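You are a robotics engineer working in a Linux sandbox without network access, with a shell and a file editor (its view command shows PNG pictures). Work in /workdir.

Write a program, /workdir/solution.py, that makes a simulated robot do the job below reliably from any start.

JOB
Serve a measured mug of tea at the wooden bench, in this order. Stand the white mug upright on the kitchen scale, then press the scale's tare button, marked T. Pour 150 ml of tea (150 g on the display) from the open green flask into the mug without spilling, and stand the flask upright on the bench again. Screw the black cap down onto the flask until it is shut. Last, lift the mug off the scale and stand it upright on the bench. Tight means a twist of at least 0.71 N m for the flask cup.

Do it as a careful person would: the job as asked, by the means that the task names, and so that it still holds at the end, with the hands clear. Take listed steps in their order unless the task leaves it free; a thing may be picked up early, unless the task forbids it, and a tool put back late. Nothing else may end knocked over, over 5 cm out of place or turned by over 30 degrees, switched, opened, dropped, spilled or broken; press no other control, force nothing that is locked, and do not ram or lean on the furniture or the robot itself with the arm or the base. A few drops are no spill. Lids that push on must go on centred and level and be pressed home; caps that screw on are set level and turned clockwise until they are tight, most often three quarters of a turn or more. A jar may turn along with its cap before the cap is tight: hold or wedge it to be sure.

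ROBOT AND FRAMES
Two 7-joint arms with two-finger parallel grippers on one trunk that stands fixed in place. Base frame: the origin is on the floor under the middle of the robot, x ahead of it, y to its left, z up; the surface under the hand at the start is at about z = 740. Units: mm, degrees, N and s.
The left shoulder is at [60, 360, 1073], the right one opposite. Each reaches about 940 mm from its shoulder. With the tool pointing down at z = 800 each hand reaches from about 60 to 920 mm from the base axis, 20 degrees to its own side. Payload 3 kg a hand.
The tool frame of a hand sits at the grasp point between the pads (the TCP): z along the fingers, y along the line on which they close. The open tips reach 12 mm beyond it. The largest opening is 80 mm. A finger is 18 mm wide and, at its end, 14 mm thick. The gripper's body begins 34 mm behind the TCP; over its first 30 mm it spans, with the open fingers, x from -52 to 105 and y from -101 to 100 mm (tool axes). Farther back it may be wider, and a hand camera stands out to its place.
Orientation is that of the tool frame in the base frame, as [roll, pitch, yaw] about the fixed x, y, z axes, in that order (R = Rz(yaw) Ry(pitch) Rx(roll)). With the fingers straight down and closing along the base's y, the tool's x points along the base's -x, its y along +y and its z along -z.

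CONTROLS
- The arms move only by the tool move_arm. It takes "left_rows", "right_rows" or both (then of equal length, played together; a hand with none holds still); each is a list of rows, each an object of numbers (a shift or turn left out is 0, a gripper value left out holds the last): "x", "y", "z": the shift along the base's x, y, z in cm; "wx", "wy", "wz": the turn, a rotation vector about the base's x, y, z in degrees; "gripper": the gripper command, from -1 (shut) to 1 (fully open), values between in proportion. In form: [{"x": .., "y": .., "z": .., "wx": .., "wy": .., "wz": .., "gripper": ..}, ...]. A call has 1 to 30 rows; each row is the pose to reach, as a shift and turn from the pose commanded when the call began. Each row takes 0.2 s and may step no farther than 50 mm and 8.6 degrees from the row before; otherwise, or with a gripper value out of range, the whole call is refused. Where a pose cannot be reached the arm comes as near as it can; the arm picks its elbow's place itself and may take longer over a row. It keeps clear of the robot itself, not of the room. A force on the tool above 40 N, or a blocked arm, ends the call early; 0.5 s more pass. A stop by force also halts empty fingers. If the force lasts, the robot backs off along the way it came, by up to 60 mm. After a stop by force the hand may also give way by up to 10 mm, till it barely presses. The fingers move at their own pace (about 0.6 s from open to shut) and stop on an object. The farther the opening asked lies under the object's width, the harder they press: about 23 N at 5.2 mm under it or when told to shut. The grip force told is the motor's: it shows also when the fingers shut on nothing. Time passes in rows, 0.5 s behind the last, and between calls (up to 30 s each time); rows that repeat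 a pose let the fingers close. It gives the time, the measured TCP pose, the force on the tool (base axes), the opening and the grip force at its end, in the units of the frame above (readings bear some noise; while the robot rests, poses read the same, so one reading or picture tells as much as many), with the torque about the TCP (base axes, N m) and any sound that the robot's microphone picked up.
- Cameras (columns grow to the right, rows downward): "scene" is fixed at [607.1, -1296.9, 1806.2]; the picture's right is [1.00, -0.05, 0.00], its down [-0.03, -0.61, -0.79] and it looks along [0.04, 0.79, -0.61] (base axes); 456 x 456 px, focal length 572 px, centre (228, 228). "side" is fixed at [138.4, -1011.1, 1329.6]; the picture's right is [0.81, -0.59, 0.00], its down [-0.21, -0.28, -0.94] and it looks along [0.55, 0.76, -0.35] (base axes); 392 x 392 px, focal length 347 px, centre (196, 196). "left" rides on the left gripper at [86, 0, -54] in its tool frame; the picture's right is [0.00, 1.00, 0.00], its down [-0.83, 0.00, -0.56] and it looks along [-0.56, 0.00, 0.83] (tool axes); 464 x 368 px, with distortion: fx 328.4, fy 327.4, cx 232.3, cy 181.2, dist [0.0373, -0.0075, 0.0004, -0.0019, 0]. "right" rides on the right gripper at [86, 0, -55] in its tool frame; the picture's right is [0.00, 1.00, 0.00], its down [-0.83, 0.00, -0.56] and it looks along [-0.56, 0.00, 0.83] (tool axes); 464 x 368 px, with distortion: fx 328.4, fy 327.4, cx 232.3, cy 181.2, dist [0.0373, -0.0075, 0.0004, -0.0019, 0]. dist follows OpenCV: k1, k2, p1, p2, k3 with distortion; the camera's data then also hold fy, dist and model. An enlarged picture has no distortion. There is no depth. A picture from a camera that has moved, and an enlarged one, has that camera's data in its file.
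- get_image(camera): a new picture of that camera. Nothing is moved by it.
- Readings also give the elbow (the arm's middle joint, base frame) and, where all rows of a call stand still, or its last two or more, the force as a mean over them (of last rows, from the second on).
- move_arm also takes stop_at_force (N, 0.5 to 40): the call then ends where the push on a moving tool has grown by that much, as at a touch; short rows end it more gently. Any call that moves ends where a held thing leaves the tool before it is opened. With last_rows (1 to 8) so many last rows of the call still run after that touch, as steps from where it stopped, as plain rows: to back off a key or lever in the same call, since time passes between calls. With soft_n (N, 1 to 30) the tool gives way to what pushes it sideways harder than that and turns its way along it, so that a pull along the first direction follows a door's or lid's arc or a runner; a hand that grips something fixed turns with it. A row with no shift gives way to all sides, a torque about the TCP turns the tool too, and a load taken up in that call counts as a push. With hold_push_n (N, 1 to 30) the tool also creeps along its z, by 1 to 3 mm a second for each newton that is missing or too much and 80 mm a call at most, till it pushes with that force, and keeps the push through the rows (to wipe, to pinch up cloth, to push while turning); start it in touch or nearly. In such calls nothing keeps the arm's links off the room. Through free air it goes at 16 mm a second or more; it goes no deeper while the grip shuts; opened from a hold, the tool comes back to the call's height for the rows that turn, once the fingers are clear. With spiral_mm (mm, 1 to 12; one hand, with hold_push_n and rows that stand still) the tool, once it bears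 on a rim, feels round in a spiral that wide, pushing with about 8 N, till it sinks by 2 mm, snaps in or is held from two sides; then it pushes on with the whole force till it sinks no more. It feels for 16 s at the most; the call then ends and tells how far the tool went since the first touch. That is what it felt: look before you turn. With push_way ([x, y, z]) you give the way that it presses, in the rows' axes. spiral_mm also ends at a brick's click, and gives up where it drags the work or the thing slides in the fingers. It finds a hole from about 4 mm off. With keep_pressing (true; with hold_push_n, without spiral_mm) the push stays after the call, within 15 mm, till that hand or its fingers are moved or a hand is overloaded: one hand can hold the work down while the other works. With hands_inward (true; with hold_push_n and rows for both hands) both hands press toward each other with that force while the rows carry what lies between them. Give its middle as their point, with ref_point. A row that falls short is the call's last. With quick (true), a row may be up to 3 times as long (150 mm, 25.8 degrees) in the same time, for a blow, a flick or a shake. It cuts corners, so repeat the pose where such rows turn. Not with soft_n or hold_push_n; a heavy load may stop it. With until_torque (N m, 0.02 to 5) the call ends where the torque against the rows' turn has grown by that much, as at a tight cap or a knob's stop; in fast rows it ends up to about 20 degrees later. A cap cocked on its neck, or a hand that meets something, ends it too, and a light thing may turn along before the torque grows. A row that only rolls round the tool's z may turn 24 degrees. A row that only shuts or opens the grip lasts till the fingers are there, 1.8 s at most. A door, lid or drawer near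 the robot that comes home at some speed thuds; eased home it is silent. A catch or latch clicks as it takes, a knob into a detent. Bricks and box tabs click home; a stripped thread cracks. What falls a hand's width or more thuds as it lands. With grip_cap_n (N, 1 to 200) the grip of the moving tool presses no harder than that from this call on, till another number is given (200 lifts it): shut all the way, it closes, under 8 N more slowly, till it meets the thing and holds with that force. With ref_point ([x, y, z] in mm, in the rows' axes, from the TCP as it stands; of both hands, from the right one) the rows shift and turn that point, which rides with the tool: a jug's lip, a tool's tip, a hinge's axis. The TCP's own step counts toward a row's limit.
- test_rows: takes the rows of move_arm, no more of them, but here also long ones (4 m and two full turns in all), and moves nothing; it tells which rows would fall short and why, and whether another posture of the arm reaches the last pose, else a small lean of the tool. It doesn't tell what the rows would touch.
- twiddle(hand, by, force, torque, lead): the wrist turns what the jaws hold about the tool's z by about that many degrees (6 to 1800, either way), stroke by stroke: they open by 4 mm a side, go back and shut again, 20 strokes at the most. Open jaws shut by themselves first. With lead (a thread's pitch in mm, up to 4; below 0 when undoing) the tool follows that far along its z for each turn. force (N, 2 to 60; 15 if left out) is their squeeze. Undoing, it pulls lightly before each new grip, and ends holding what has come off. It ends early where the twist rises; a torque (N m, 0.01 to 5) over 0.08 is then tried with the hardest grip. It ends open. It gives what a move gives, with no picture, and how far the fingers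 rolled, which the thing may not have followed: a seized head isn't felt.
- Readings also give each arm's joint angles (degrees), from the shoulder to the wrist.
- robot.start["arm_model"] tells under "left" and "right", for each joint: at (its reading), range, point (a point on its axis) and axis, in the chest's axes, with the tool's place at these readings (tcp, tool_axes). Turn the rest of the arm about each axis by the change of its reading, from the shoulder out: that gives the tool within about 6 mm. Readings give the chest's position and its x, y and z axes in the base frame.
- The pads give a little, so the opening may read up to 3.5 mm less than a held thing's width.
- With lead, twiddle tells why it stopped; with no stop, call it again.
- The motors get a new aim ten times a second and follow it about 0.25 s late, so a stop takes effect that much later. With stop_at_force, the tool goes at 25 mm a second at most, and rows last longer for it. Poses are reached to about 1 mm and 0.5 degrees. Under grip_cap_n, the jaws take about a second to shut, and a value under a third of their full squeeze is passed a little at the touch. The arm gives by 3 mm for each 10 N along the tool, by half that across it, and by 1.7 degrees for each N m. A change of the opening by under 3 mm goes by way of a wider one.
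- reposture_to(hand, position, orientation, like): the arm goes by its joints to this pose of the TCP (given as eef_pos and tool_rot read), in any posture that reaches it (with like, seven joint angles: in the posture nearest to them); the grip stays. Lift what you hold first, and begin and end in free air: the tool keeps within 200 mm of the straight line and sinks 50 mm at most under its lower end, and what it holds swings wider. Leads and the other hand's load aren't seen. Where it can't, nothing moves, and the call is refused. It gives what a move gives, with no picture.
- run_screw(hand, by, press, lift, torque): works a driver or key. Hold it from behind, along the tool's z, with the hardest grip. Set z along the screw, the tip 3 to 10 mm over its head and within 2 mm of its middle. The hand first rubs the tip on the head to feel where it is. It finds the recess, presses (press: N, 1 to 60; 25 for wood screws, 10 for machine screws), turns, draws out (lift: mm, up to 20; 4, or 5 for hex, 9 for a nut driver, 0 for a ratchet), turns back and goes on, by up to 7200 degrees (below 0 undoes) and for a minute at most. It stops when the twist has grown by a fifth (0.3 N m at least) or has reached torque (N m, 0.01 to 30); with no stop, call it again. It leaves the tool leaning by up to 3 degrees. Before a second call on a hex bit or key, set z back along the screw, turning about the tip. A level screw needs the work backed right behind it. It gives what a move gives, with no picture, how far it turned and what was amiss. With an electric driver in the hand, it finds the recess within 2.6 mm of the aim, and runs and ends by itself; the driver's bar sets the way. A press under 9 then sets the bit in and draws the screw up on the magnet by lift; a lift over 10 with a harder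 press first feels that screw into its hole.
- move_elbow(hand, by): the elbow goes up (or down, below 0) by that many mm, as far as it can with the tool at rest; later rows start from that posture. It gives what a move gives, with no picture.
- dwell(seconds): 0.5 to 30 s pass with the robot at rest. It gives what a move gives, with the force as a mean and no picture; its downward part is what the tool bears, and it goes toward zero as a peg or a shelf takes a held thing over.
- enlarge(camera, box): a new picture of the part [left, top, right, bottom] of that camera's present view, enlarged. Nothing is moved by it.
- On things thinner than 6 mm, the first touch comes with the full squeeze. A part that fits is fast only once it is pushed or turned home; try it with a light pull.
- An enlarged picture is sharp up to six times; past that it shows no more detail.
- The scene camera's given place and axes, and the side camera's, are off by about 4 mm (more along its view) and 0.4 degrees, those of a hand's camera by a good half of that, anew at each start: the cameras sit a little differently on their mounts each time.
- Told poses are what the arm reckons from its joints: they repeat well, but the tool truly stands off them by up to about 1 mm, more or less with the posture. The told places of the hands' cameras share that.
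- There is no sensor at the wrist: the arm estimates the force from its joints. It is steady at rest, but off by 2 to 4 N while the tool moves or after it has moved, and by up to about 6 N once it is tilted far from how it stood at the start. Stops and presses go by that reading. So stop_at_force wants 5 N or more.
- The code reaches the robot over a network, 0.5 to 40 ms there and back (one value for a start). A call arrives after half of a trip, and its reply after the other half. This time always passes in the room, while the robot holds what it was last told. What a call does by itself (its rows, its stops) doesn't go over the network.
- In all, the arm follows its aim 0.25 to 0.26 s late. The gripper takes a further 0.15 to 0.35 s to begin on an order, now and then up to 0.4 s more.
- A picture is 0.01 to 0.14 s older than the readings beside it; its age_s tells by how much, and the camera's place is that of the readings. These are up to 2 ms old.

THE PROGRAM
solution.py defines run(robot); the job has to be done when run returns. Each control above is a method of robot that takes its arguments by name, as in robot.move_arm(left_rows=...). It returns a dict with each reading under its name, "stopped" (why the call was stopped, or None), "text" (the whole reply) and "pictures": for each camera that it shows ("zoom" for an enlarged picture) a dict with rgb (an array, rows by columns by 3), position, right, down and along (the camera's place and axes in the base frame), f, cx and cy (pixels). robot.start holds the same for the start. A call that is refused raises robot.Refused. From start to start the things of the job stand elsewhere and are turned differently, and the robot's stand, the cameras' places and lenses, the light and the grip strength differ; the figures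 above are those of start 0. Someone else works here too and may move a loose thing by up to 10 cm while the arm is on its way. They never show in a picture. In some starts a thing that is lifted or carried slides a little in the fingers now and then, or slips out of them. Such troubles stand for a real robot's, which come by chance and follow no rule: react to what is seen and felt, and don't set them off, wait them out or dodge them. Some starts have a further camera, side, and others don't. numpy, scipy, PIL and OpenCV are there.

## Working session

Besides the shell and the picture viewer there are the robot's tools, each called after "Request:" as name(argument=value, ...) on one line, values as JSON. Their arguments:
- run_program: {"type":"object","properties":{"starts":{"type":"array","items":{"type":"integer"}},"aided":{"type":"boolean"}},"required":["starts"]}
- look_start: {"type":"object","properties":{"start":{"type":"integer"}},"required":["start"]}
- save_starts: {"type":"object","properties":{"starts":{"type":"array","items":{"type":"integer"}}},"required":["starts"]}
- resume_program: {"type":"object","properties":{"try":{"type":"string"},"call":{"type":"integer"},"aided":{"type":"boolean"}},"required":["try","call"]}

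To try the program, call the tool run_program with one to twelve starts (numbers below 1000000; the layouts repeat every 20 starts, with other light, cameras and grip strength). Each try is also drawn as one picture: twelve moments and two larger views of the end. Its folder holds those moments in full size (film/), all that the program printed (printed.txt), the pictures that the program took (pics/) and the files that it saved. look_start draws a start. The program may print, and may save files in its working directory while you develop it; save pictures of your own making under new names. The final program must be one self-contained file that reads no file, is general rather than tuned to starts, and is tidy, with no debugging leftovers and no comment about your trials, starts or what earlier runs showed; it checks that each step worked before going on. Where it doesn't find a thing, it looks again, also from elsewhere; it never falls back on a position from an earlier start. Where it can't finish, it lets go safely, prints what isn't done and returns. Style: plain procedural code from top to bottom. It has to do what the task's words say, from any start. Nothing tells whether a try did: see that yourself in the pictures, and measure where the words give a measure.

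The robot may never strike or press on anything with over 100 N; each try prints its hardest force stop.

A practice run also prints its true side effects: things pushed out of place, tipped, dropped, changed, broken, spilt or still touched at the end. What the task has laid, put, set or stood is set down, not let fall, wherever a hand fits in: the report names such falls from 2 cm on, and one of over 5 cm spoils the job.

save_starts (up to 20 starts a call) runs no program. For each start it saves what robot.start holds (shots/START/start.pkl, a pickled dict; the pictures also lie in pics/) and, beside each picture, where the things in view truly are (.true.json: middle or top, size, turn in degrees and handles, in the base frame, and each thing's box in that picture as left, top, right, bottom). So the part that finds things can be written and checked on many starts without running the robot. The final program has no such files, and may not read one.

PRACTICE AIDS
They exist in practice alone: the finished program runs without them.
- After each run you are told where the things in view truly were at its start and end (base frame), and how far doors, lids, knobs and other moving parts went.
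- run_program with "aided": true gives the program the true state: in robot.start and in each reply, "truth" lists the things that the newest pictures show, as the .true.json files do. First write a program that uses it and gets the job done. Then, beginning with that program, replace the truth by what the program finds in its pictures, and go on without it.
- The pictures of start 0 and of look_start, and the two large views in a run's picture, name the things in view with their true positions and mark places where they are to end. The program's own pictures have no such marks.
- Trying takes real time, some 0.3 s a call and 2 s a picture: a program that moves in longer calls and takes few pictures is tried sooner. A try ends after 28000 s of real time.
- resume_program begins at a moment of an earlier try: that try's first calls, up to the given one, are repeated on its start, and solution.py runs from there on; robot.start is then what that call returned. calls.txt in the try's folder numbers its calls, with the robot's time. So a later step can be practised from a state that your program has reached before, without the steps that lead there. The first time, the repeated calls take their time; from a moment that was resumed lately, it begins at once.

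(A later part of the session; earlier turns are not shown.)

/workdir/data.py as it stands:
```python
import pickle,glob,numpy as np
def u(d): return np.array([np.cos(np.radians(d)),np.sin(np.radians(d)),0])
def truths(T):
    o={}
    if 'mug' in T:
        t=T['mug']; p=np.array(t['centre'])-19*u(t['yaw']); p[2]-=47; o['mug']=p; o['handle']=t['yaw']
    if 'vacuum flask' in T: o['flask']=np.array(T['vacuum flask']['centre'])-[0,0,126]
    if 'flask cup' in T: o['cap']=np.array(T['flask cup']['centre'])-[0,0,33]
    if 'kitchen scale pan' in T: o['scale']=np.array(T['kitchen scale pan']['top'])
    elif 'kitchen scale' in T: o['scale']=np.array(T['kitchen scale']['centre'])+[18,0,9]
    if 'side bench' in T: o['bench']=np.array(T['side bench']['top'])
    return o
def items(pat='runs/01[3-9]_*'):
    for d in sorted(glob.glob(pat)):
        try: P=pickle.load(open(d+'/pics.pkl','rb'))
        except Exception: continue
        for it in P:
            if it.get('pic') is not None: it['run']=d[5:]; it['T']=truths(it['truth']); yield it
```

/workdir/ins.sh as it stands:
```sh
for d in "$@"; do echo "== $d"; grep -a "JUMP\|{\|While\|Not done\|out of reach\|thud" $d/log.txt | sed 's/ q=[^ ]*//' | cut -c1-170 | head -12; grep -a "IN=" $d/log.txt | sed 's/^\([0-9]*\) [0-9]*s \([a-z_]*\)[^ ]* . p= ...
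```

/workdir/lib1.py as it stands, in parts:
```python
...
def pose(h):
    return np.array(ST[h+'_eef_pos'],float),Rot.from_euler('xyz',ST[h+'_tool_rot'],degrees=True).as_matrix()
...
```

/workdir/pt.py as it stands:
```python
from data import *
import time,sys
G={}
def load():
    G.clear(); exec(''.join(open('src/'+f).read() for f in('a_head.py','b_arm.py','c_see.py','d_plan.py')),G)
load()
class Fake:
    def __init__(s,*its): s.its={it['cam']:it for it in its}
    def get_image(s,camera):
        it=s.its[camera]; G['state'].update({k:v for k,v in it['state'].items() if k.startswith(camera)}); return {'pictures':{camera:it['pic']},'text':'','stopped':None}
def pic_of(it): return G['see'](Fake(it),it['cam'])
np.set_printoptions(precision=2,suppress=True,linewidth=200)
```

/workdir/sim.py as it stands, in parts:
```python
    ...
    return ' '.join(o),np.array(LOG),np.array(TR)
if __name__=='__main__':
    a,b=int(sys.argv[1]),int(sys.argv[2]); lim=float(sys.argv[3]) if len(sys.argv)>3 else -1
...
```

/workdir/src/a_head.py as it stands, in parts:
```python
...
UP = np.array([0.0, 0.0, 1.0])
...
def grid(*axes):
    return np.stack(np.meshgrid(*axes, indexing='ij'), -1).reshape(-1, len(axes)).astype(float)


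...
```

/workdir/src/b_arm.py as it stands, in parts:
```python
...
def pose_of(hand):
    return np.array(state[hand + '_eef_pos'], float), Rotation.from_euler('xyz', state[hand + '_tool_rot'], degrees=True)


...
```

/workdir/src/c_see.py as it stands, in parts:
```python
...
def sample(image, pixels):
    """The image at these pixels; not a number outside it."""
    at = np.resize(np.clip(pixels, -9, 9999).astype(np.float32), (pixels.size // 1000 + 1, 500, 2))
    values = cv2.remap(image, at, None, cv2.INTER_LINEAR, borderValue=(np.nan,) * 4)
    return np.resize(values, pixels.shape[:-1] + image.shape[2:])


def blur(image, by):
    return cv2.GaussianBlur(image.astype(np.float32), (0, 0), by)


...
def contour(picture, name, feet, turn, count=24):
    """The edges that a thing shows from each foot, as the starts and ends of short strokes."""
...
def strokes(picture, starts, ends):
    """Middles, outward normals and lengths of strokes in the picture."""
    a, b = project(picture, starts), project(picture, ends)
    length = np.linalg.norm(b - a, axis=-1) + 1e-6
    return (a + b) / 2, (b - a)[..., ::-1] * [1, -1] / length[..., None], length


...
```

```bash
cd /workdir && cat mont.py; cat > m1.py <<'E'
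from data import *
import cv2,sys
def sheet(ims,cols,out,scale=1):
    ims=[cv2.resize(i,(int(464*scale),int(368*scale))) for i in ims]
    while len(ims)%cols: ims.append(np.zeros_like(ims[0]))
    cv2.imwrite(out,np.vstack([np.hstack(ims[k:k+cols]) for k in range(0,len(ims),cols)])[...,::-1])
def lab(it,t=''):
    im=np.ascontiguousarray(it['pic']['rgb']).copy(); cv2.putText(im,'%s #%d %s'%(it['run'],it['n'],t),(4,18),0,.55,(255,0,0),2); return im
if __name__=='__main__':
    L=[it for it in items('runs/018_start3[46]') if 'lift' in it['where']]
    for it in L: print(it['run'],it['n'],it['cam'],it['where'],it['held'],it['truth'].get('mug'))
    sheet([lab(it) for it in L[:16]],4,'pics/a.png',.8)
E
python m1.py | cut -c1-250
```

```text
import sys
from PIL import Image, ImageDraw
out=sys.argv[1]; cols=int(sys.argv[2]); sc=float(sys.argv[3]); fs=sys.argv[4:]
ims=[Image.open(f).convert('RGB') for f in fs]
ims=[i.resize((int(i.width*sc),int(i.height*sc)),Image.LANCZOS) for i in ims]
w=max(i.width for i in ims);h=max(i.height for i in ims)
M=Image.new('RGB',(w*cols,h*((len(ims)+cols-1)//cols)))
for k,i in enumerate(ims):
    ImageDraw.Draw(i).text((2,2),fs[k][-22:],fill=(255,255,0)); M.paste(i,((k%cols)*w,(k//cols)*h))
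M.save(out)
018_start34 14 right carry_mug/lift [] {'name': 'mug', 'centre': [513.0, -402.0, 788.0], 'size': [116.0, 78.0, 95.0], 'yaw': 33.0, 'tilt': 0, 'foot_top_z': [740.0, 836.0], 'handles': [[558.0, -372.0, 796.0]]}
018_start34 16 right carry_mug/lift ['right'] {'name': 'mug', 'centre': [513.0, -404.0, 828.0], 'size': [116.0, 78.0, 95.0], 'yaw': 34.0, 'tilt': 2, 'foot_top_z': [779.0, 877.0], 'handles': [[558.0, -374.0, 835.0]]}
018_start34 30 right carry_mug/lift [] {'name': 'mug', 'centre': [651.0, -91.0, 806.0], 'size': [116.0, 78.0, 95.0], 'yaw': 44.0, 'tilt': 1, 'foot_top_z': [757.0, 854.0], 'handles': [[689.0, -53.0, 813.0]]}
018_start34 32 right carry_mug/lift ['right'] {'name': 'mug', 'centre': [651.0, -91.0, 829.0], 'size': [116.0, 78.0, 95.0], 'yaw': 43.0, 'tilt': 2, 'foot_top_z': [780.0, 878.0], 'handles': [[690.0, -54.0, 836.0]]}
018_start34 35 right carry_mug/lift ['right'] {'name': 'mug', 'centre': [650.0, -90.0, 806.0], 'size': [116.0, 78.0, 95.0], 'yaw': 43.0, 'tilt': 0, 'foot_top_z': [758.0, 854.0], 'handles': [[690.0, -54.0, 813.0]]}
018_start34 36 left carry_mug/lift ['right'] {'name': 'mug', 'centre': [650.0, -90.0, 806.0], 'size': [116.0, 78.0, 95.0], 'yaw': 43.0, 'tilt': 0, 'foot_top_z': [758.0, 854.0], 'handles': [[690.0, -54.0, 813.0]]}
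018_start34 39 right carry_mug/lift ['right'] {'name': 'mug', 'centre': [650.0, -90.0, 806.0], 'size': [116.0, 78.0, 95.0], 'yaw': 43.0, 'tilt': 0, 'foot_top_z': [758.0, 853.0], 'handles': [[690.0, -54.0, 813.0]]}
018_start34 40 left carry_mug/lift ['right'] {'name': 'mug', 'centre': [650.0, -90.0, 806.0], 'size': [116.0, 78.0, 95.0], 'yaw': 43.0, 'tilt': 0, 'foot_top_z': [758.0, 853.0], 'handles': [[690.0, -54.0, 813.0]]}
018_start34 43 right carry_mug/lift ['right'] {'name': 'mug', 'centre': [650.0, -90.0, 806.0], 'size': [116.0, 78.0, 95.0], 'yaw': 43.0, 'tilt': 0, 'foot_top_z': [758.0, 853.0], 'handles': [[689.0, -53.0, 814.0]]}
018_start34 44 left carry_mug/lift ['right'] {'name': 'mug', 'centre': [650.0, -90.0, 806.0], 'size': [116.0, 78.0, 95.0], 'yaw': 43.0, 'tilt': 0, 'foot_top_z': [758.0, 853.0], 'handles': [[689.0, -53.0, 814.0]]}
018_start34 47 right carry_mug/lift ['right'] {'name': 'mug', 'centre': [650.0, -90.0, 806.0], 'size': [116.0, 78.0, 95.0], 'yaw': 43.0, 'tilt': 0, 'foot_top_z': [758.0, 853.0], 'handles': [[690.0, -54.0, 814.0]]}
018_start34 48 left carry_mug/lift ['right'] {'name': 'mug', 'centre': [650.0, -90.0, 806.0], 'size': [116.0, 78.0, 95.0], 'yaw': 43.0, 'tilt': 0, 'foot_top_z': [758.0, 853.0], 'handles': [[690.0, -54.0, 814.0]]}
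018_start36 16 right carry_mug/lift [] {'name': 'mug', 'centre': [736.0, -316.0, 788.0], 'size': [116.0, 78.0, 95.0], 'yaw': -61.0, 'tilt': 0, 'foot_top_z': [740.0, 835.0], 'handles': [[762.0, -362.0, 795.0]]}
018_start36 18 right carry_mug/lift ['right'] {'name': 'mug', 'centre': [737.0, -316.0, 829.0], 'size': [116.0, 78.0, 95.0], 'yaw': -61.0, 'tilt': 1, 'foot_top_z': [780.0, 878.0], 'handles': [[763.0, -363.0, 836.0]]}
018_start36 32 right carry_mug/lift [] {'name': 'mug', 'centre': [703.0, 4.0, 806.0], 'size': [116.0, 78.0, 95.0], 'yaw': -12.0, 'tilt': 0, 'foot_top_z': [758.0, 853.0], 'handles': [[755.0, -7.0, 814.0]]}
018_start36 34 right carry_mug/lift ['right'] {'name': 'mug', 'centre': [702.0, 4.0, 828.0], 'size': [116.0, 78.0, 95.0], 'yaw': -12.0, 'tilt': 2, 'foot_top_z': [779.0, 877.0], 'handles': [[754.0, -8.0, 836.0]]}
018_start36 37 right carry_mug/lift ['right'] {'name': 'mug', 'centre': [702.0, 4.0, 806.0], 'size': [116.0, 78.0, 95.0], 'yaw': -11.0, 'tilt': 1, 'foot_top_z': [758.0, 854.0], 'handles': [[755.0, -7.0, 814.0]]}
018_start36 38 left carry_mug/lift ['right'] {'name': 'mug', 'centre': [702.0, 4.0, 806.0], 'size': [116.0, 78.0, 95.0], 'yaw': -11.0, 'tilt': 1, 'foot_top_z': [758.0, 854.0], 'handles': [[755.0, -7.0, 814.0]]}
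018_start36 41 right carry_mug/lift ['right'] {'name': 'mug', 'centre': [702.0, 4.0, 806.0], 'size': [116.0, 78.0, 95.0], 'yaw': -10.0, 'tilt': 1, 'foot_top_z': [757.0, 854.0], 'handles': [[755.0, -6.0, 813.0]]}
018_start36 42 left carry_mug/lift ['right'] {'name': 'mug', 'centre': [702.0, 4.0, 806.0], 'size': [116.0, 78.0, 95.0], 'yaw': -10.0, 'tilt': 1, 'foot_top_z': [757.0, 854.0], 'handles': [[755.0, -6.0, 813.0]]}
018_start36 45 right carry_mug/lift ['right'] {'name': 'mug', 'centre': [703.0, 4.0, 806.0], 'size': [116.0, 78.0, 95.0], 'yaw': -9.0, 'tilt': 1, 'foot_top_z': [758.0, 854.0], 'handles': [[755.0, -4.0, 814.0]]}
018_start36 46 left carry_mug/lift ['right'] {'name': 'mug', 'centre': [703.0, 4.0, 806.0], 'size': [116.0, 78.0, 95.0], 'yaw': -9.0, 'tilt': 1, 'foot_top_z': [758.0, 854.0], 'handles': [[755.0, -4.0, 814.0]]}
018_start36 49 right carry_mug/lift ['right'] {'name': 'mug', 'centre': [702.0, 5.0, 806.0], 'size': [116.0, 78.0, 95.0], 'yaw': -8.0, 'tilt': 0, 'foot_top_z': [758.0, 853.0], 'handles': [[756.0, -3.0, 813.0]]}
018_start36 50 left carry_mug/lift ['right'] {'name': 'mug', 'centre': [702.0, 5.0, 806.0], 'size': [116.0, 78.0, 95.0], 'yaw': -8.0, 'tilt': 0, 'foot_top_z': [758.0, 853.0], 'handles': [[756.0, -3.0, 813.0]]}
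```

View /workdir/pics/a.png

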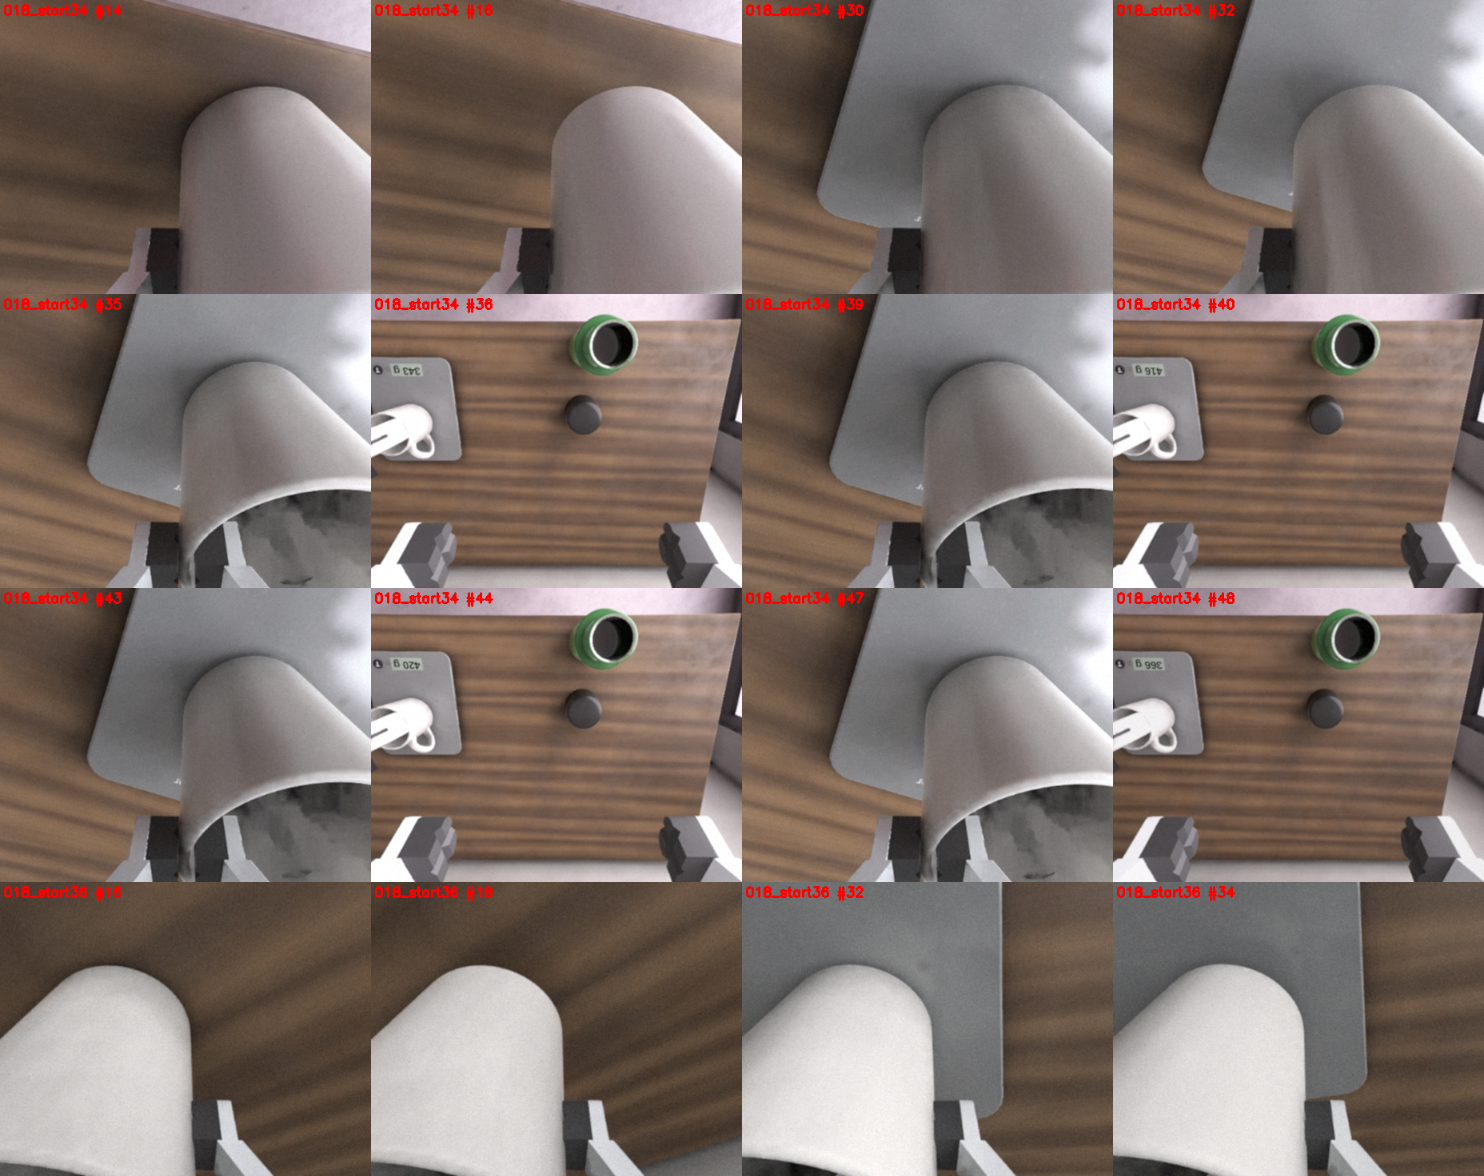

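```bash
cd /workdir && sh ins.sh runs/015_start3[46] runs/015_start4[01] runs/016_start3[46] runs/016_start4[0157] 2>&1 | cut -c1-700
```

```text
== runs/015_start34
   JUMP flask [539.  76. 866.] -> [526.  69. 866.] yaw 89.0 tilt 0
PRINT While trying to pour the tea: the flask has moved by 19 mm.
   JUMP cap [524.  69. 976.] -> [528.  70. 975.] yaw -67.0 tilt 1
   JUMP cap [528.  70. 975.] -> [525.  69. 972.] yaw 87.0 tilt 0
| -14,47,33#14(t2,z862) | -8,0,5#51(t0,z920) -12,0,4#162(t50,z901) -13,3,3#174(t0,z879) | -0,-0,15#207(t0,z817) | -14,47,34#237(t2,z862) 
== runs/015_start36
PRINT While trying to pour the tea: the flask is empty at 11 g.
   JUMP flask [457.  36. 870.] -> [434.  34. 866.] yaw 102.0 tilt 0
   JUMP flask [434.  34. 866.] -> [536. 152. 777.] yaw 140.0 tilt 90
PRINT While trying to pour the tea: the flask cannot be found.
PRINT While trying to pour the tea: the flask cannot be found.
PRINT While trying to pour the tea: the flask cannot be found.
PRINT Not done: pour the tea; screw the cap on; stand the mug on the bench.
| -14,-49,34#16(t2,z862) | -48,-1,5#56(t0,z919) -48,0,-4#57(t10,z920) | -48,-1,-3#184(t11,z935) 
== runs/015_start40
   JUMP mug [ 518. -274.  788.] -> [ 521. -357.  787.] yaw -145.0 tilt 0
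PRINT While trying to stand the mug on the scale: the mug is not to be seen where it should be.
PRINT While trying to screw the cap on: the left hand was stopped: stopped in row 9 (left hand): the held thing left the tool; the commanded pose is now the measured one.
   JUMP cap [541. 119. 975.] -> [538. 118. 972.] yaw 85.0 tilt 0
| 15,-50,35#27(t4,z864) 12,-50,37#28(t8,z865) 4,-47,41#31(t0,z846) | -8,0,6#64(t0,z919) | -1,0,35#206(t0,z818) -1,0,198#207(t0,z971) | 0,0,197#208(t0,z970) | -0,0,14#242(t0,z818) | 17,-51,41#272(t4,z864) 
== runs/015_start41
202 186s close_flask/screw_on/travel l p=669,301,1015 F=-2,-0,2 w=0.0 IN=-3,217,241 tilt=180 [stopped: stopped in row 11 (left hand): the held thing left the tool; the co
PRINT While trying to screw the cap on: the left hand was stopped: stopped in row 11 (left hand): the held thing left the tool; the commanded pose is now the measured one
PRINT While trying to screw the cap on: the cap does not go over the neck.
255 289s clear_hands/travel/move l p=688,473,866 F=-1,1,0 w=0.0 IN=-33,-76,93 tilt=180 [stopped: stopped in row 28 (left hand): the held thing left the tool; the commande
PRINT While trying to screw the cap on: the left hand was stopped: stopped in row 28 (left hand): the held thing left the tool; the commanded pose is now the measured one
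PRINT While trying to screw the cap on: the cap does not go over the neck.
PRINT Not done: screw the cap on; stand the mug on the bench.
| 15,53,37#15(t2,z867) | -8,-0,6#53(t0,z919) -16,0,9#166(t0,z921) | -0,0,15#201(t0,z818) -3,217,241#202(t180,z1015) | -4,217,239#203(t180,z1013) | 7,-0,39#242(t180,z818) | 7,0,41#254(t179,z1131) -33,-76,93#255(t180,z866) | 6,-0,14#290(t180,z817) | 7,-0,14#298(t180,z1106) 
== runs/016_start34
   JUMP mug [615. -93. 804.] -> [ 660. -103.  789.] yaw 103.0 tilt 89
PRINT While mug the mug is not to be seen where it should be
PRINT While clearing the mug cannot be found
PRINT While cap no room or reach to take the cap
PRINT While clearing the mug cannot be found
| -10,19,72#14(t33,z862) 20,49,55#15(t33,z864) 15,53,60#17(t42,z864) -8,-0,5#57(t0,z919) -14,0,4#59(t0,z920) 
== runs/016_start36
128 184s safely/cap/move l p=570,351,929 F=0,0,-0 w=0.0 IN=1,-22,156 tilt=0 [stopped: stopped in row 6 (left hand): the held thing left the tool; the commanded pose is no
PRINT While cap the left hand was stopped: stopped in row 6 (left hand): the held thing left the tool; the commanded pose is now the measured one
| -13,-49,34#16(t2,z862) -16,-44,33#30(t2,z862) -15,-43,39#31(t3,z863) -13,-43,43#45(t6,z863) -8,-42,44#49(t0,z849) -8,-0,5#67(t1,z920) -11,-0,4#114(t0,z876) 0,0,7#126(t1,z808) 1,-22,156#128(t0,z929) 
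== runs/016_start40
| 14,-51,33#15(t2,z864) 13,-48,34#18(t0,z841) 16,-49,33#29(t3,z863) 12,-48,36#33(t0,z825) 12,-53,34#44(t2,z865) -8,-0,5#64(t1,z920) -1,1,7#124(t0,z809) 
== runs/016_start41
PRINT While cap the left hand was stopped: stopped in row 6 (left hand): the held thing left the tool; the commanded pose is now the measured one
| 14,52,37#15(t2,z867) 15,52,41#16(t4,z867) 15,51,44#19(t0,z849) 16,53,36#30(t2,z867) 13,50,39#44(t2,z867) -11,-0,6#66(t1,z919) -1,-0,6#127(t0,z809) -22,-55,139#129(t90,z916) 
== runs/016_start45
PRINT While cap no room or reach to take the cap
| -11,50,38#15(t2,z862) -10,51,34#30(t2,z862) -15,46,33#44(t2,z863) -8,-0,5#64(t0,z920) -11,0,4#91(t0,z920) 
== runs/016_start47
   JUMP flask [574. 154. 866.] -> [567. 149. 866.] yaw -32.0 tilt 0
132 179s safely/cap/move l p=620,351,808 F=-1,-1,1 w=0.0 IN=-20,-77,31 tilt=90 [stopped: stopped in row 6 (left hand): the held thing left the tool; the commanded pose is
PRINT While cap the left hand was stopped: stopped in row 6 (left hand): the held thing left the tool; the commanded pose is now the measured one
| 9,51,34#15(t2,z862) -8,0,6#63(t0,z920) -14,-0,5#84(t0,z920) -15,3,5#111(t0,z881) -0,0,7#125(t0,z809) -20,-77,31#132(t90,z808) -23,-87,32#133(t90,z808) 
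```

```bash
cd /workdir && cat > m2.py <<'E'
from m1 import *
L=[it for it in items('runs/01[56]_start3[46]') if it['cam'] in it['held']]+[it for it in items('runs/016_start4[08]') if it['cam'] in it['held']]
for it in L: print(it['run'],it['n'],it['cam'],it['where'],it['held'])
idx=[0,1,2,3,4,5,6,7,8,9,12,13,18,19,20,21]
sheet([lab(L[k]) for k in idx if k<len(L)],4,'pics/a.png',.8)
E
python m2.py | cut -c1-250
```

```text
015_start34 57 left pour ['left']
015_start34 61 left pour ['left']
015_start34 165 left pour ['left']
015_start34 211 left close_flask/screw_on ['left']
015_start36 61 left pour ['left']
015_start36 65 left pour ['left']
016_start34 58 left safely/flask ['left']
016_start34 63 left safely/flask ['left']
016_start34 79 left safely/flask ['left']
016_start34 85 left safely/flask ['left']
016_start34 101 left safely/flask ['left']
016_start36 68 left safely/flask ['left']
016_start36 73 left safely/flask ['left']
016_start36 89 left safely/flask ['left']
016_start36 95 left safely/flask ['left']
016_start36 111 left safely/flask ['left']
016_start36 127 left safely/cap ['left']
016_start40 65 left safely/flask ['left']
016_start40 70 left safely/flask ['left']
016_start40 86 left safely/flask ['left']
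016_start40 92 left safely/flask ['left']
016_start40 108 left safely/flask ['left']
016_start40 125 left safely/cap ['left']
016_start40 132 left safely/cap ['left']
016_start40 146 left safely/cap ['left']
016_start40 153 left safely/cap ['left']
016_start48 62 left safely/flask ['left']
016_start48 67 left safely/flask ['left']
016_start48 83 left safely/flask ['left']
016_start48 89 left safely/flask ['left']
016_start48 105 left safely/flask ['left']
016_start48 124 left safely/cap ['left']
016_start48 131 left safely/cap ['left']
016_start48 143 left safely/cap ['left']
016_start48 150 left safely/cap ['left']
```

View /workdir/pics/a.png

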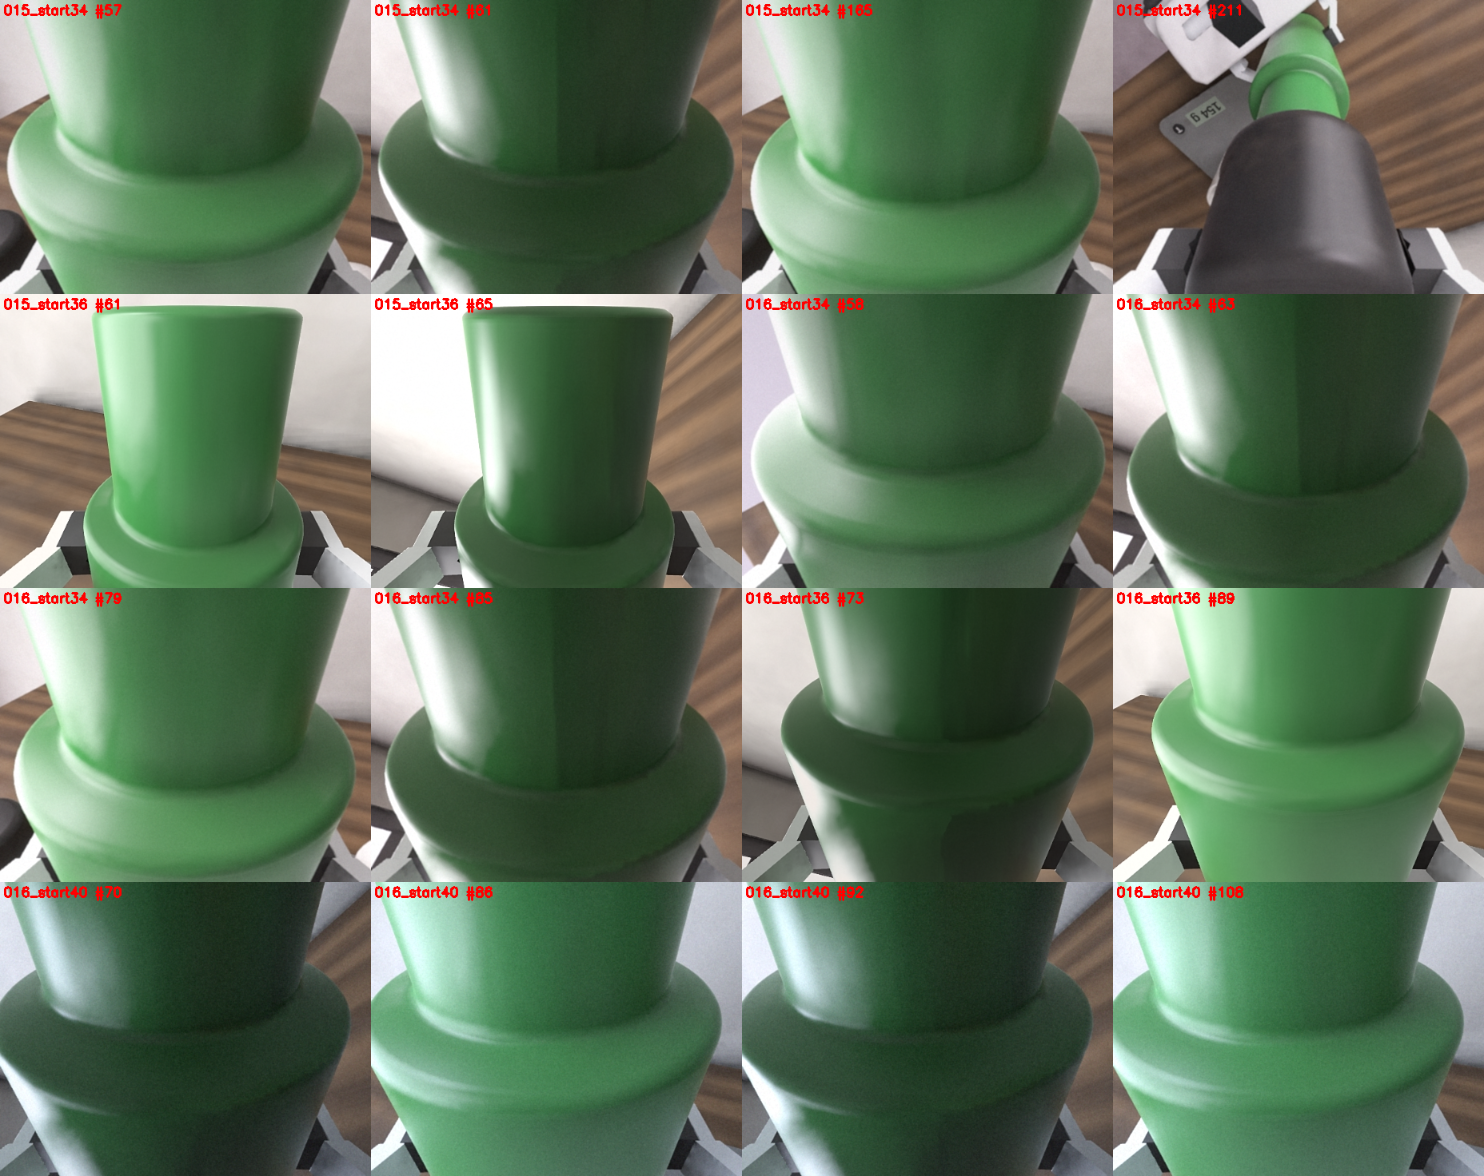

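```bash
cd /workdir; ls runs/015_start40; cat runs/015_start40/printed.txt | head -20; sh ins.sh runs/017_* | cut -c1-400; cat > t13.py <<'E'
from pt import *
from m1 import sheet,lab
import cv2
from scipy.spatial.transform import Rotation
exec('''
PARTS = {'mug': ('mug',), 'flask': ('flask', 'neck'), 'cap': ('cap',)}
def as_from(picture, now, then):
    turn = then[1] * now[1].inv()
    axes = {key: turn.apply(picture[key]) for key in ('right', 'down', 'along')}
    return dict(picture, position=then[0] + turn.apply(picture['position'] - now[0]), **axes)
def shifted(pose, shift, pitch):
    return pose[0] + pose[1].apply(shift), pose[1] * Rotation.from_euler('y', pitch, degrees=True)
''',G)
def homeof(it):
    g=G; hand=it['cam']; R=Rotation.from_euler('xyz',it['state'][hand+'_tool_rot'],degrees=True)
    foot=np.array([600.,0,740])
    if hand=='right':
        z=R.apply([0,0,1.]); lean=np.degrees(np.arccos(-z[2])); lean=min((0,10,20,28,36),key=lambda l:abs(l-lean))
        c=it['T']['mug']; side=1 if R.inv().apply(c-it['state']['right_eef_pos'])[1]<0 else -1
        for s in (1,-1):
            h=g['rim_pose'](foot,np.float64(0),s,np.float64(lean))
            if np.sign(h[1].inv().apply(foot-h[0])[1])==-side: break
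        if it['run']<'018': h=(h[0]+[0,0,10.],h[1])
        return 'mug',h,foot
    if 'cap' in it['where'] or 'screw' in it['where']: return 'cap',(foot+[0,0,39.],g['tool'](0)),foot
    return 'flask',g['body_pose'](foot,0,135),foot
def prep(it):
    G['mounts'].update(it['shift']); p=pic_of(it); hand=it['cam']; return p,hand,homeof(it)
def true_in(it,name):
    hand=it['cam']; R=Rotation.from_euler('xyz',it['state'][hand+'_tool_rot'],degrees=True); k={'mug':'mug','flask':'vacuum flask','cap':'flask cup'}[name]
    t=it['truth'].get(k)
    if not t: return None,None
    c=np.array(t['centre'],float)
    if name=='mug': c=c-19*u(t['yaw'])
    return R.inv().apply(c-it['state'][hand+'_eef_pos']),t['tilt']
H={'mug':47,'flask':126,'cap':33}
def held_items(pat='runs/01[5-9]_*'): return [it for it in items(pat) if it['cam'] in it['held'] and it['kind']=='get_image']
def draw(it,p,hand,name,home,foot,shift,pitch,t=''):
    im=lab(it,t); v=G['as_from'](p,G['pose_of'](hand),G['shifted'](home,shift,pitch))
    for part in G['PARTS'][name]:
        a,b=G['contour'](v,part,foot[None],0,48)
        for x,y in zip(G['project'](v,a[0]),G['project'](v,b[0])):
            if abs(x).max()<2000 and abs(y).max()<2000: cv2.line(im,tuple(map(int,x)),tuple(map(int,y)),(255,255,0),1)
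    return im
if __name__=='__main__':
    L=held_items(); print(len(L)); ims=[]
    pick=[it for it in L if it['run'].startswith('018')][::6]+[it for it in L if it['run'] in('015_start34','015_start36')]+[it for it in L if it['run'].startswith('017')][:2]
    for it in pick[:16]:
        p,hand,(name,home,foot)=prep(it); ims.append(draw(it,p,hand,name,home,foot,np.zeros(3),0))
        print(it['run'],it['n'],name,true_in(it,name),home[1].inv().apply(foot+[0,0,H[name]]-home[0]))
    sheet(ims,4,'pics/a.png',.8)
E
python t13.py
```

```text
calls.txt
film
film.png
log.txt
pics
pics.pkl
printed.txt
solution.py
While trying to stand the mug on the scale: the mug is not to be seen where it should be.
POURED 149 82.75649222955577
While trying to screw the cap on: the left hand was stopped: stopped in row 9 (left hand): the held thing left the tool; the commanded pose is now the measured one.
CAP [ -2.96501915   0.45707078 199.72259192]
Done: 149 g of tea served, flask shut.
== runs/017_start34
PRINT While 4 no room or reach to take the cap
PRINT While 10 no room or reach to take the cap
PRINT While 4 no room or reach to take the cap
PRINT While 10 no room or reach to take the cap
PRINT While 200 no room or reach to take the cap

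== runs/017_start36
PRINT While 10 the left hand was stopped: stopped in row 7 (left hand): the held thing left the tool; the commanded pose is now the measured one
| 0,-0,6#17(t0,z808) | -1,-0,6#18(t0,z829) | -0,0,5#34(t0,z779) | -1,0,6#46(t0,z809) | -0,1,6#47(t0,z829) -3,0,37#50(t0,z810) -3,1,41#51(t0,z828) | -3,1,40#63(t0,z812) | -0,-0,6#76(t0,z809) | -0,-0,7#77(t0,z829) | 0,0,5#93(t0,z779) | 0,0,6#104(t0,z810) | -0,0,5#105(t0,z829) -16,-24,63#115(t0,z836) | -17,-23,133#116(t0,z906) -16,14,51#117(t0,z824) 
== runs/017_start40
| -1,-0,5#16(t0,z809) | -0,1,5#17(t0,z829) | 0,0,3#33(t0,z778) | 0,1,25#45(t0,z809) | -0,-0,25#46(t0,z830) | -0,-0,26#62(t0,z799) | 0,-0,6#74(t0,z809) | -0,0,6#75(t0,z829) | 0,-0,4#91(t0,z778) | -0,0,6#105(t1,z808) | 0,1,7#106(t1,z830) | 0,-0,6#122(t0,z779) | -1,0,6#133(t0,z808) | 0,0,6#134(t0,z829) | 0,0,6#150(t0,z779) 
== runs/017_start41
PRINT While 4 the left hand was stopped: stopped in row 7 (left hand): the held thing left the tool; the commanded pose is now the measured one
| -1,0,6#18(t0,z809) | -1,0,6#19(t0,z828) -4,-21,62#29(t0,z835) | -4,-21,133#30(t0,z906) -1,21,50#31(t0,z823) 
== runs/017_start45
PRINT While 4 no room or reach to take the cap
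PRINT While 10 no room or reach to take the cap
PRINT While 4 no room or reach to take the cap
PRINT While 10 no room or reach to take the cap
PRINT While 200 no room or reach to take the cap

== runs/017_start47
PRINT While 4 the left hand was stopped: stopped in row 4 (left hand): the held thing left the tool; the commanded pose is now the measured one
PRINT While 10 the left hand was stopped: stopped in row 8 (left hand): the held thing left the tool; the commanded pose is now the measured one
| 0,0,36#16(t0,z809) | -1,0,41#17(t0,z814) | -2,-0,41#18(t0,z884) | 1,-0,6#39(t1,z809) | 0,-0,6#40(t0,z830) -12,40,76#49(t0,z849) | -13,40,146#50(t0,z919) -12,39,91#51(t0,z864) -12,39,51#52(t0,z824) 
141
018_start34 16 mug (array([ 0.01, 34.94, 22.  ]), 2) [ 0. 37. 21.]
018_start36 18 mug (array([  0.46, -35.95,  21.48]), 1) [  0. -37.  21.]
018_start40 17 mug (array([-0.3 , 36.09, 21.91]), 2) [ 0. 37. 21.]
018_start43 16 mug (array([ 15.05, -34.01,  32.38]), 1) [ 14.36 -37.    32.01]
015_start34 57 flask (array([-9.1 ,  0.17,  5.31]), 0) [-9. -0.  5.]
015_start34 61 flask (array([-8.18,  0.58,  5.66]), 60) [-9. -0.  5.]
015_start34 165 flask (array([-12.48,   0.03,   4.23]), 1) [-9. -0.  5.]
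015_start34 211 cap (array([-0.13, -0.42, 15.3 ]), 0) [0. 0. 6.]
015_start36 61 flask (array([-48.6 ,  -0.64,  -2.63]), 11) [-9. -0.  5.]
015_start36 65 flask (array([-48.69,   0.3 ,  -3.31]), 61) [-9. -0.  5.]
```

View /workdir/pics/a.png

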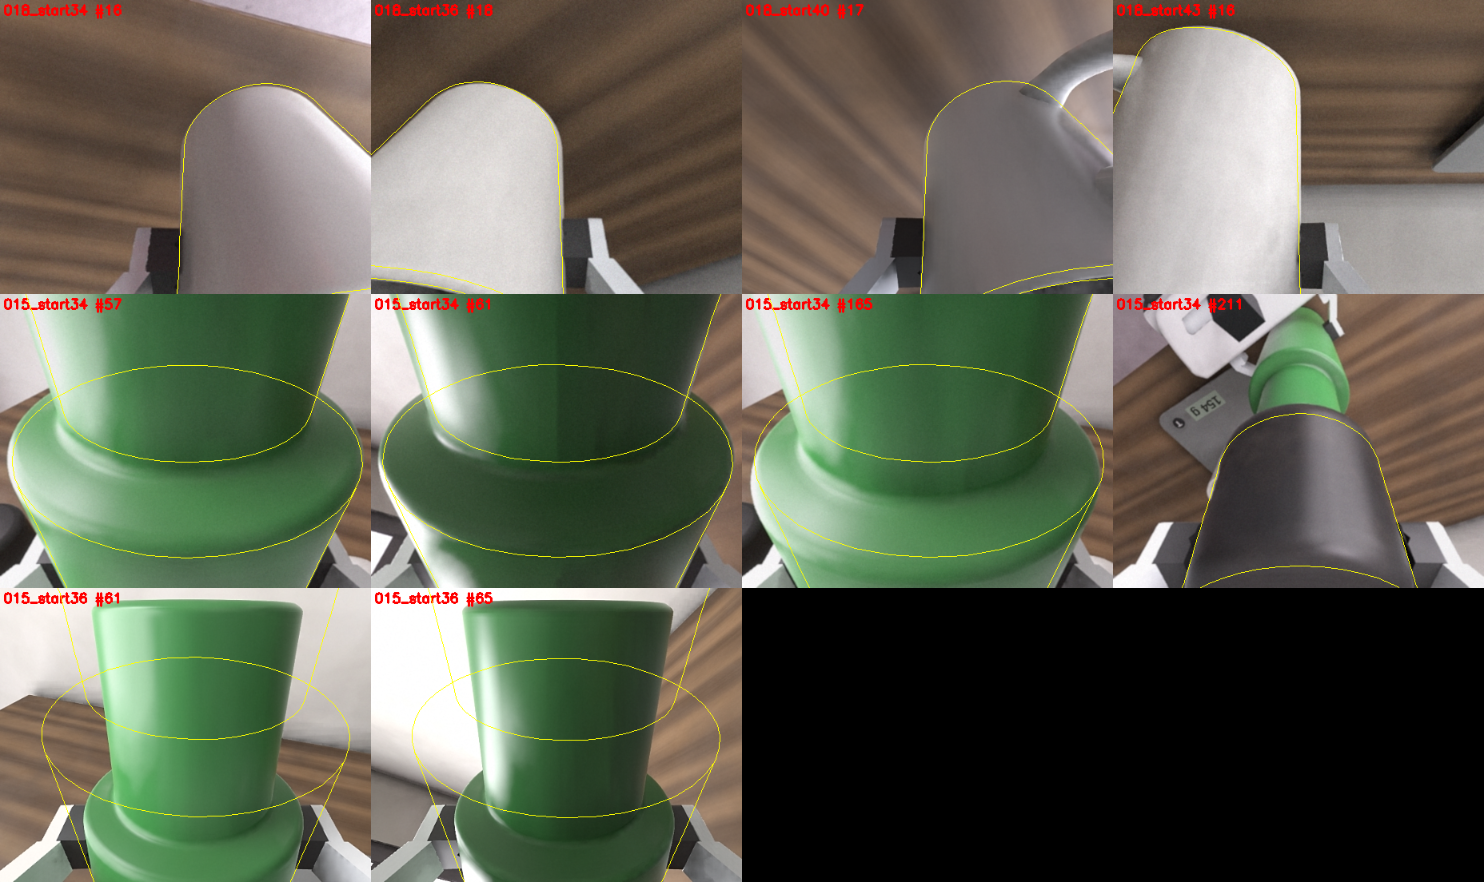

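```bash
cd /workdir && cat > t14.py <<'E'
from t13 import *
exec('''
def fit(view, name, feet):
    """How well the outline from each foot lies along the edges of a picture from very near."""
    parts = [contour(view, part, feet, 0) for part in PARTS[name]]
    middle, normal, length = strokes(view, *(np.hstack(ends) for ends in zip(*parts)))
    grain, x, y = sample(view['grain'], middle), normal[..., 0], normal[..., 1]
    along = grain[..., 0] * (x * x - y * y) + grain[..., 1] * 2 * x * y
    colour = view['colour'][name]
    step = sample(colour, middle - 8 * normal) - sample(colour, middle + 8 * normal)
    length = np.minimum(length, 40) * np.isfinite(along)
    return np.nansum(length * (along + CW[name] * step), 1) / (length.sum(1) + K0)
CW = dict(mug=0.5, flask=0.5, cap=0.5); K0 = 500; B = 2.5
def find_seat(picture, hand, name, home, foot):
    nan = np.isnan(picture['grain'])
    picture = dict(picture, grain=np.where(nan, np.nan, blur(np.nan_to_num(picture['grain']), B)).astype(np.float32))
    down = home[1].inv().apply(-UP)
    across = np.cross(down, [0, 1, 0])
    best = -1, np.zeros(3), 0
    for drops, sideways, pitches in ((range(-3, 52, 3), range(-15, 16, 3), range(-39, 40, 3)), [np.arange(-3, 3.1, 1)] * 3):
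        shifts = best[1] + grid(drops, sideways) @ [down, across]
        for pitch in best[2] + np.array(pitches):
            view = as_from(picture, pose_of(hand), shifted(home, np.zeros(3), pitch))
            scores = fit(view, name, foot + home[1].apply(shifts))
            if scores.max() > best[0]:
                best = scores.max(), shifts[scores.argmax()], pitch
    return best
''',G)
if __name__=='__main__':
    L=held_items(); ims=[]
    for it in L:
        p,hand,(name,home,foot)=prep(it); t0=time.time()
        s,sh,pitch=G['find_seat'](p,hand,name,home,foot)
        tr,tilt=true_in(it,name); P=G['shifted'](home,-sh,pitch)
        est=P[1].inv().apply(foot+[0,0,H[name]]-P[0])
        e=np.linalg.norm((est-tr)[[0,2]]) if tr is not None else -1
        bad=e>3 or abs(pitch)>3
        print(it['run'],it['n'],name,'s=%.2f'%s,sh,pitch,'est',est,'true',tr,tilt,'%.1fs'%(time.time()-t0),'<<<' if bad else '')
        if bad: ims.append(draw(it,p,hand,name,home,foot,-sh,pitch))
    if ims: sheet(ims[:16],4,'pics/a.png',.8)
E
python t14.py > o.txt; grep -c . o.txt; grep '<<<' o.txt | cut -c1-170 | head -40; awk '{print $3,$4}' o.txt | sort | awk '{if($1!=p)n=0; if(n++<4)print; p=$1}'
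```

```text
141
015_start31 58 flask s=0.33 [1. 0. 4.] -4.0 est [-7.35 -0.    9.54] true [-8.3   0.83  5.85] 1 0.2s <<<
015_start31 62 flask s=0.32 [1. 0. 4.] -4.0 est [-7.35 -0.    9.54] true [-7.89  0.86  4.91] 60 0.2s <<<
015_start31 162 flask s=0.34 [1. 0. 4.] -4.0 est [-7.35 -0.    9.54] true [-7.77  0.33  5.82] 0 0.3s <<<
015_start31 205 cap s=0.44 [-3.  0.  9.] -5.0 est [-1.68  0.   15.2 ] true [-0.45  0.27 15.3 ] 0 0.1s <<<
015_start32 60 flask s=0.31 [1. 0. 3.] -4.0 est [-7.42 -0.    8.54] true [-8.6   0.24  5.28] 1 0.2s <<<
015_start32 64 flask s=0.33 [1. 0. 4.] -4.0 est [-7.35 -0.    9.54] true [-9.3  -0.01  5.87] 60 0.2s <<<
015_start32 168 flask s=0.31 [1. 0. 4.] -5.0 est [-7.19 -0.    9.66] true [-9.08 -0.96  5.89] 1 0.3s <<<
015_start32 208 cap s=0.46 [-4.  0. 11.] -7.0 est [-1.9   0.   17.36] true [-0.04  0.36 15.6 ] 0 0.1s <<<
015_start33 61 flask s=0.35 [2. 0. 3.] -3.0 est [-6.57 -0.    8.36] true [-7.   -0.06  5.31] 60 0.3s <<<
015_start33 211 cap s=0.44 [-5.  0. 11.] -8.0 est [-2.59  0.   17.53] true [-0.16 -0.32 14.6 ] 0 0.1s <<<
015_start34 57 flask s=0.31 [1. 0. 6.] -7.0 est [-6.6  -0.   11.89] true [-9.1   0.17  5.31] 0 0.2s <<<
015_start34 61 flask s=0.33 [1. 0. 4.] -5.0 est [-7.19 -0.    9.66] true [-8.18  0.58  5.66] 60 0.2s <<<
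015_start34 165 flask s=0.31 [-3. -0.  2.] -5.0 est [-11.34  -0.     8.02] true [-12.48   0.03   4.23] 1 0.2s <<<
015_start34 211 cap s=0.45 [-6.  0. 12.] -9 est [-3.11  0.   18.72] true [-0.13 -0.42 15.3 ] 0 0.1s <<<
015_start35 201 cap s=0.48 [-4.  0. 12.] -7.0 est [-1.78  0.   18.35] true [ 0.07 -0.16 15.6 ] 0 0.1s <<<
015_start36 61 flask s=0.59 [-38.  -0.   1.] 9.0 est [-47.36  -0.    -1.43] true [-48.6   -0.64  -2.63] 11 0.2s <<<
015_start36 65 flask s=0.56 [-38.  -0.  -0.] 9.0 est [-47.2   -0.    -2.41] true [-48.69   0.3   -3.31] 61 0.2s <<<
015_start37 57 flask s=0.31 [1. 0. 4.] -4.0 est [-7.35 -0.    9.54] true [-8.7  -0.1   5.41] 0 0.3s <<<
015_start37 163 flask s=0.31 [1. 0. 4.] -4.0 est [-7.35 -0.    9.54] true [-9.   -0.72  4.96] 0 0.2s <<<
015_start37 207 cap s=0.44 [-4.  0. 10.] -7.0 est [-2.02  0.   16.37] true [ 0.21  0.13 14.8 ] 0 0.1s <<<
015_start38 58 flask s=0.23 [-38.  -0.  -4.] 3.0 est [-46.99  -0.    -1.46] true [-8.87 -0.26  6.12] 0 0.2s <<<
015_start38 62 flask s=0.21 [-33.  -0. -13.] 10.0 est [-39.97  -0.   -15.17] true [-8.57 -0.21  5.62] 60 0.3s <<<
015_start38 160 flask s=0.22 [-38.  -0.  -4.] 3.0 est [-46.99  -0.    -1.46] true [-8.5   0.33  5.79] 0 0.2s <<<
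015_start38 200 cap s=0.46 [-2.  0.  7.] -4.0 est [-1.09  0.   13.11] true [-0.93 -0.07 15.1 ] 1 0.1s <<<
015_start39 57 flask s=0.31 [-0.  0.  5.] -5.0 est [-8.09 -0.   10.75] true [-8.5  -0.1   4.87] 0 0.3s <<<
015_start39 61 flask s=0.35 [1. 0. 6.] -6.0 est [-6.81 -0.   11.78] true [-9.04 -0.55  5.84] 60 0.3s <<<
015_start39 161 flask s=0.30 [-0.  0.  3.] -4.0 est [-8.42 -0.    8.61] true [-8.8   0.51  5.82] 0 0.2s <<<
015_start39 201 cap s=0.44 [-1.  0.  7.] -4.0 est [-0.09  0.   13.04] true [ 0.27  0.65 14.4 ] 0 0.1s <<<
015_start40 69 flask s=0.30 [2. 0. 3.] -2.0 est [-6.72 -0.    8.24] true [-8.7   0.05  5.76] 0 0.2s <<<
015_start40 73 flask s=0.31 [2. 0. 5.] -4.0 est [-6.29 -0.   10.46] true [-8.73 -0.19  5.87] 60 0.3s <<<
015_start40 248 cap s=0.42 [-6.  0. 12.] -8.0 est [-3.44  0.   18.66] true [-0.2   0.31 14.5 ] 0 0.1s <<<
015_start41 58 flask s=0.23 [-4. -0. -1.] 3.0 est [-13.19  -0.     3.31] true [-9.31 -0.08  6.53] 0 0.2s <<<
015_start41 62 flask s=0.26 [-7. -0. -6.] 9.0 est [-15.65  -0.    -3.49] true [-9.02 -0.31  6.49] 60 0.3s <<<
015_start41 160 flask s=0.23 [-4. -0. -1.] 3.0 est [-13.19  -0.     3.31] true [-9.82  0.13  6.77] 0 0.2s <<<
015_start41 247 cap s=0.57 [15.  0. 26.] 9.0 est [ 9.81  0.   33.95] true [ 8.94 -0.12 40.12] 180 0.1s <<<
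015_start41 293 cap s=0.45 [3. 0. 3.] 0 est [3. 0. 9.] true [ 5.83 -0.39 15.08] 180 0.1s <<<
015_start42 58 flask s=0.30 [1. 0. 4.] -4.0 est [-7.35 -0.    9.54] true [-8.   -0.09  5.69] 0 0.2s <<<
015_start42 62 flask s=0.30 [-0.  0.  5.] -5.0 est [-8.09 -0.   10.75] true [-8.46 -0.33  5.31] 60 0.2s <<<
015_start42 164 flask s=0.29 [-0.  0.  5.] -5.0 est [-8.09 -0.   10.75] true [-9.   -0.1   5.19] 0 0.2s <<<
015_start42 204 cap s=0.47 [-4.  0. 10.] -7.0 est [-2.02  0.   16.37] true [ 0.4  0.4 14.6] 1 0.1s <<<
cap s=0.35
cap s=0.36
cap s=0.36
cap s=0.37
flask s=0.21
flask s=0.22
flask s=0.22
flask s=0.22
mug s=0.18
mug s=0.26
mug s=0.31
mug s=0.33
```

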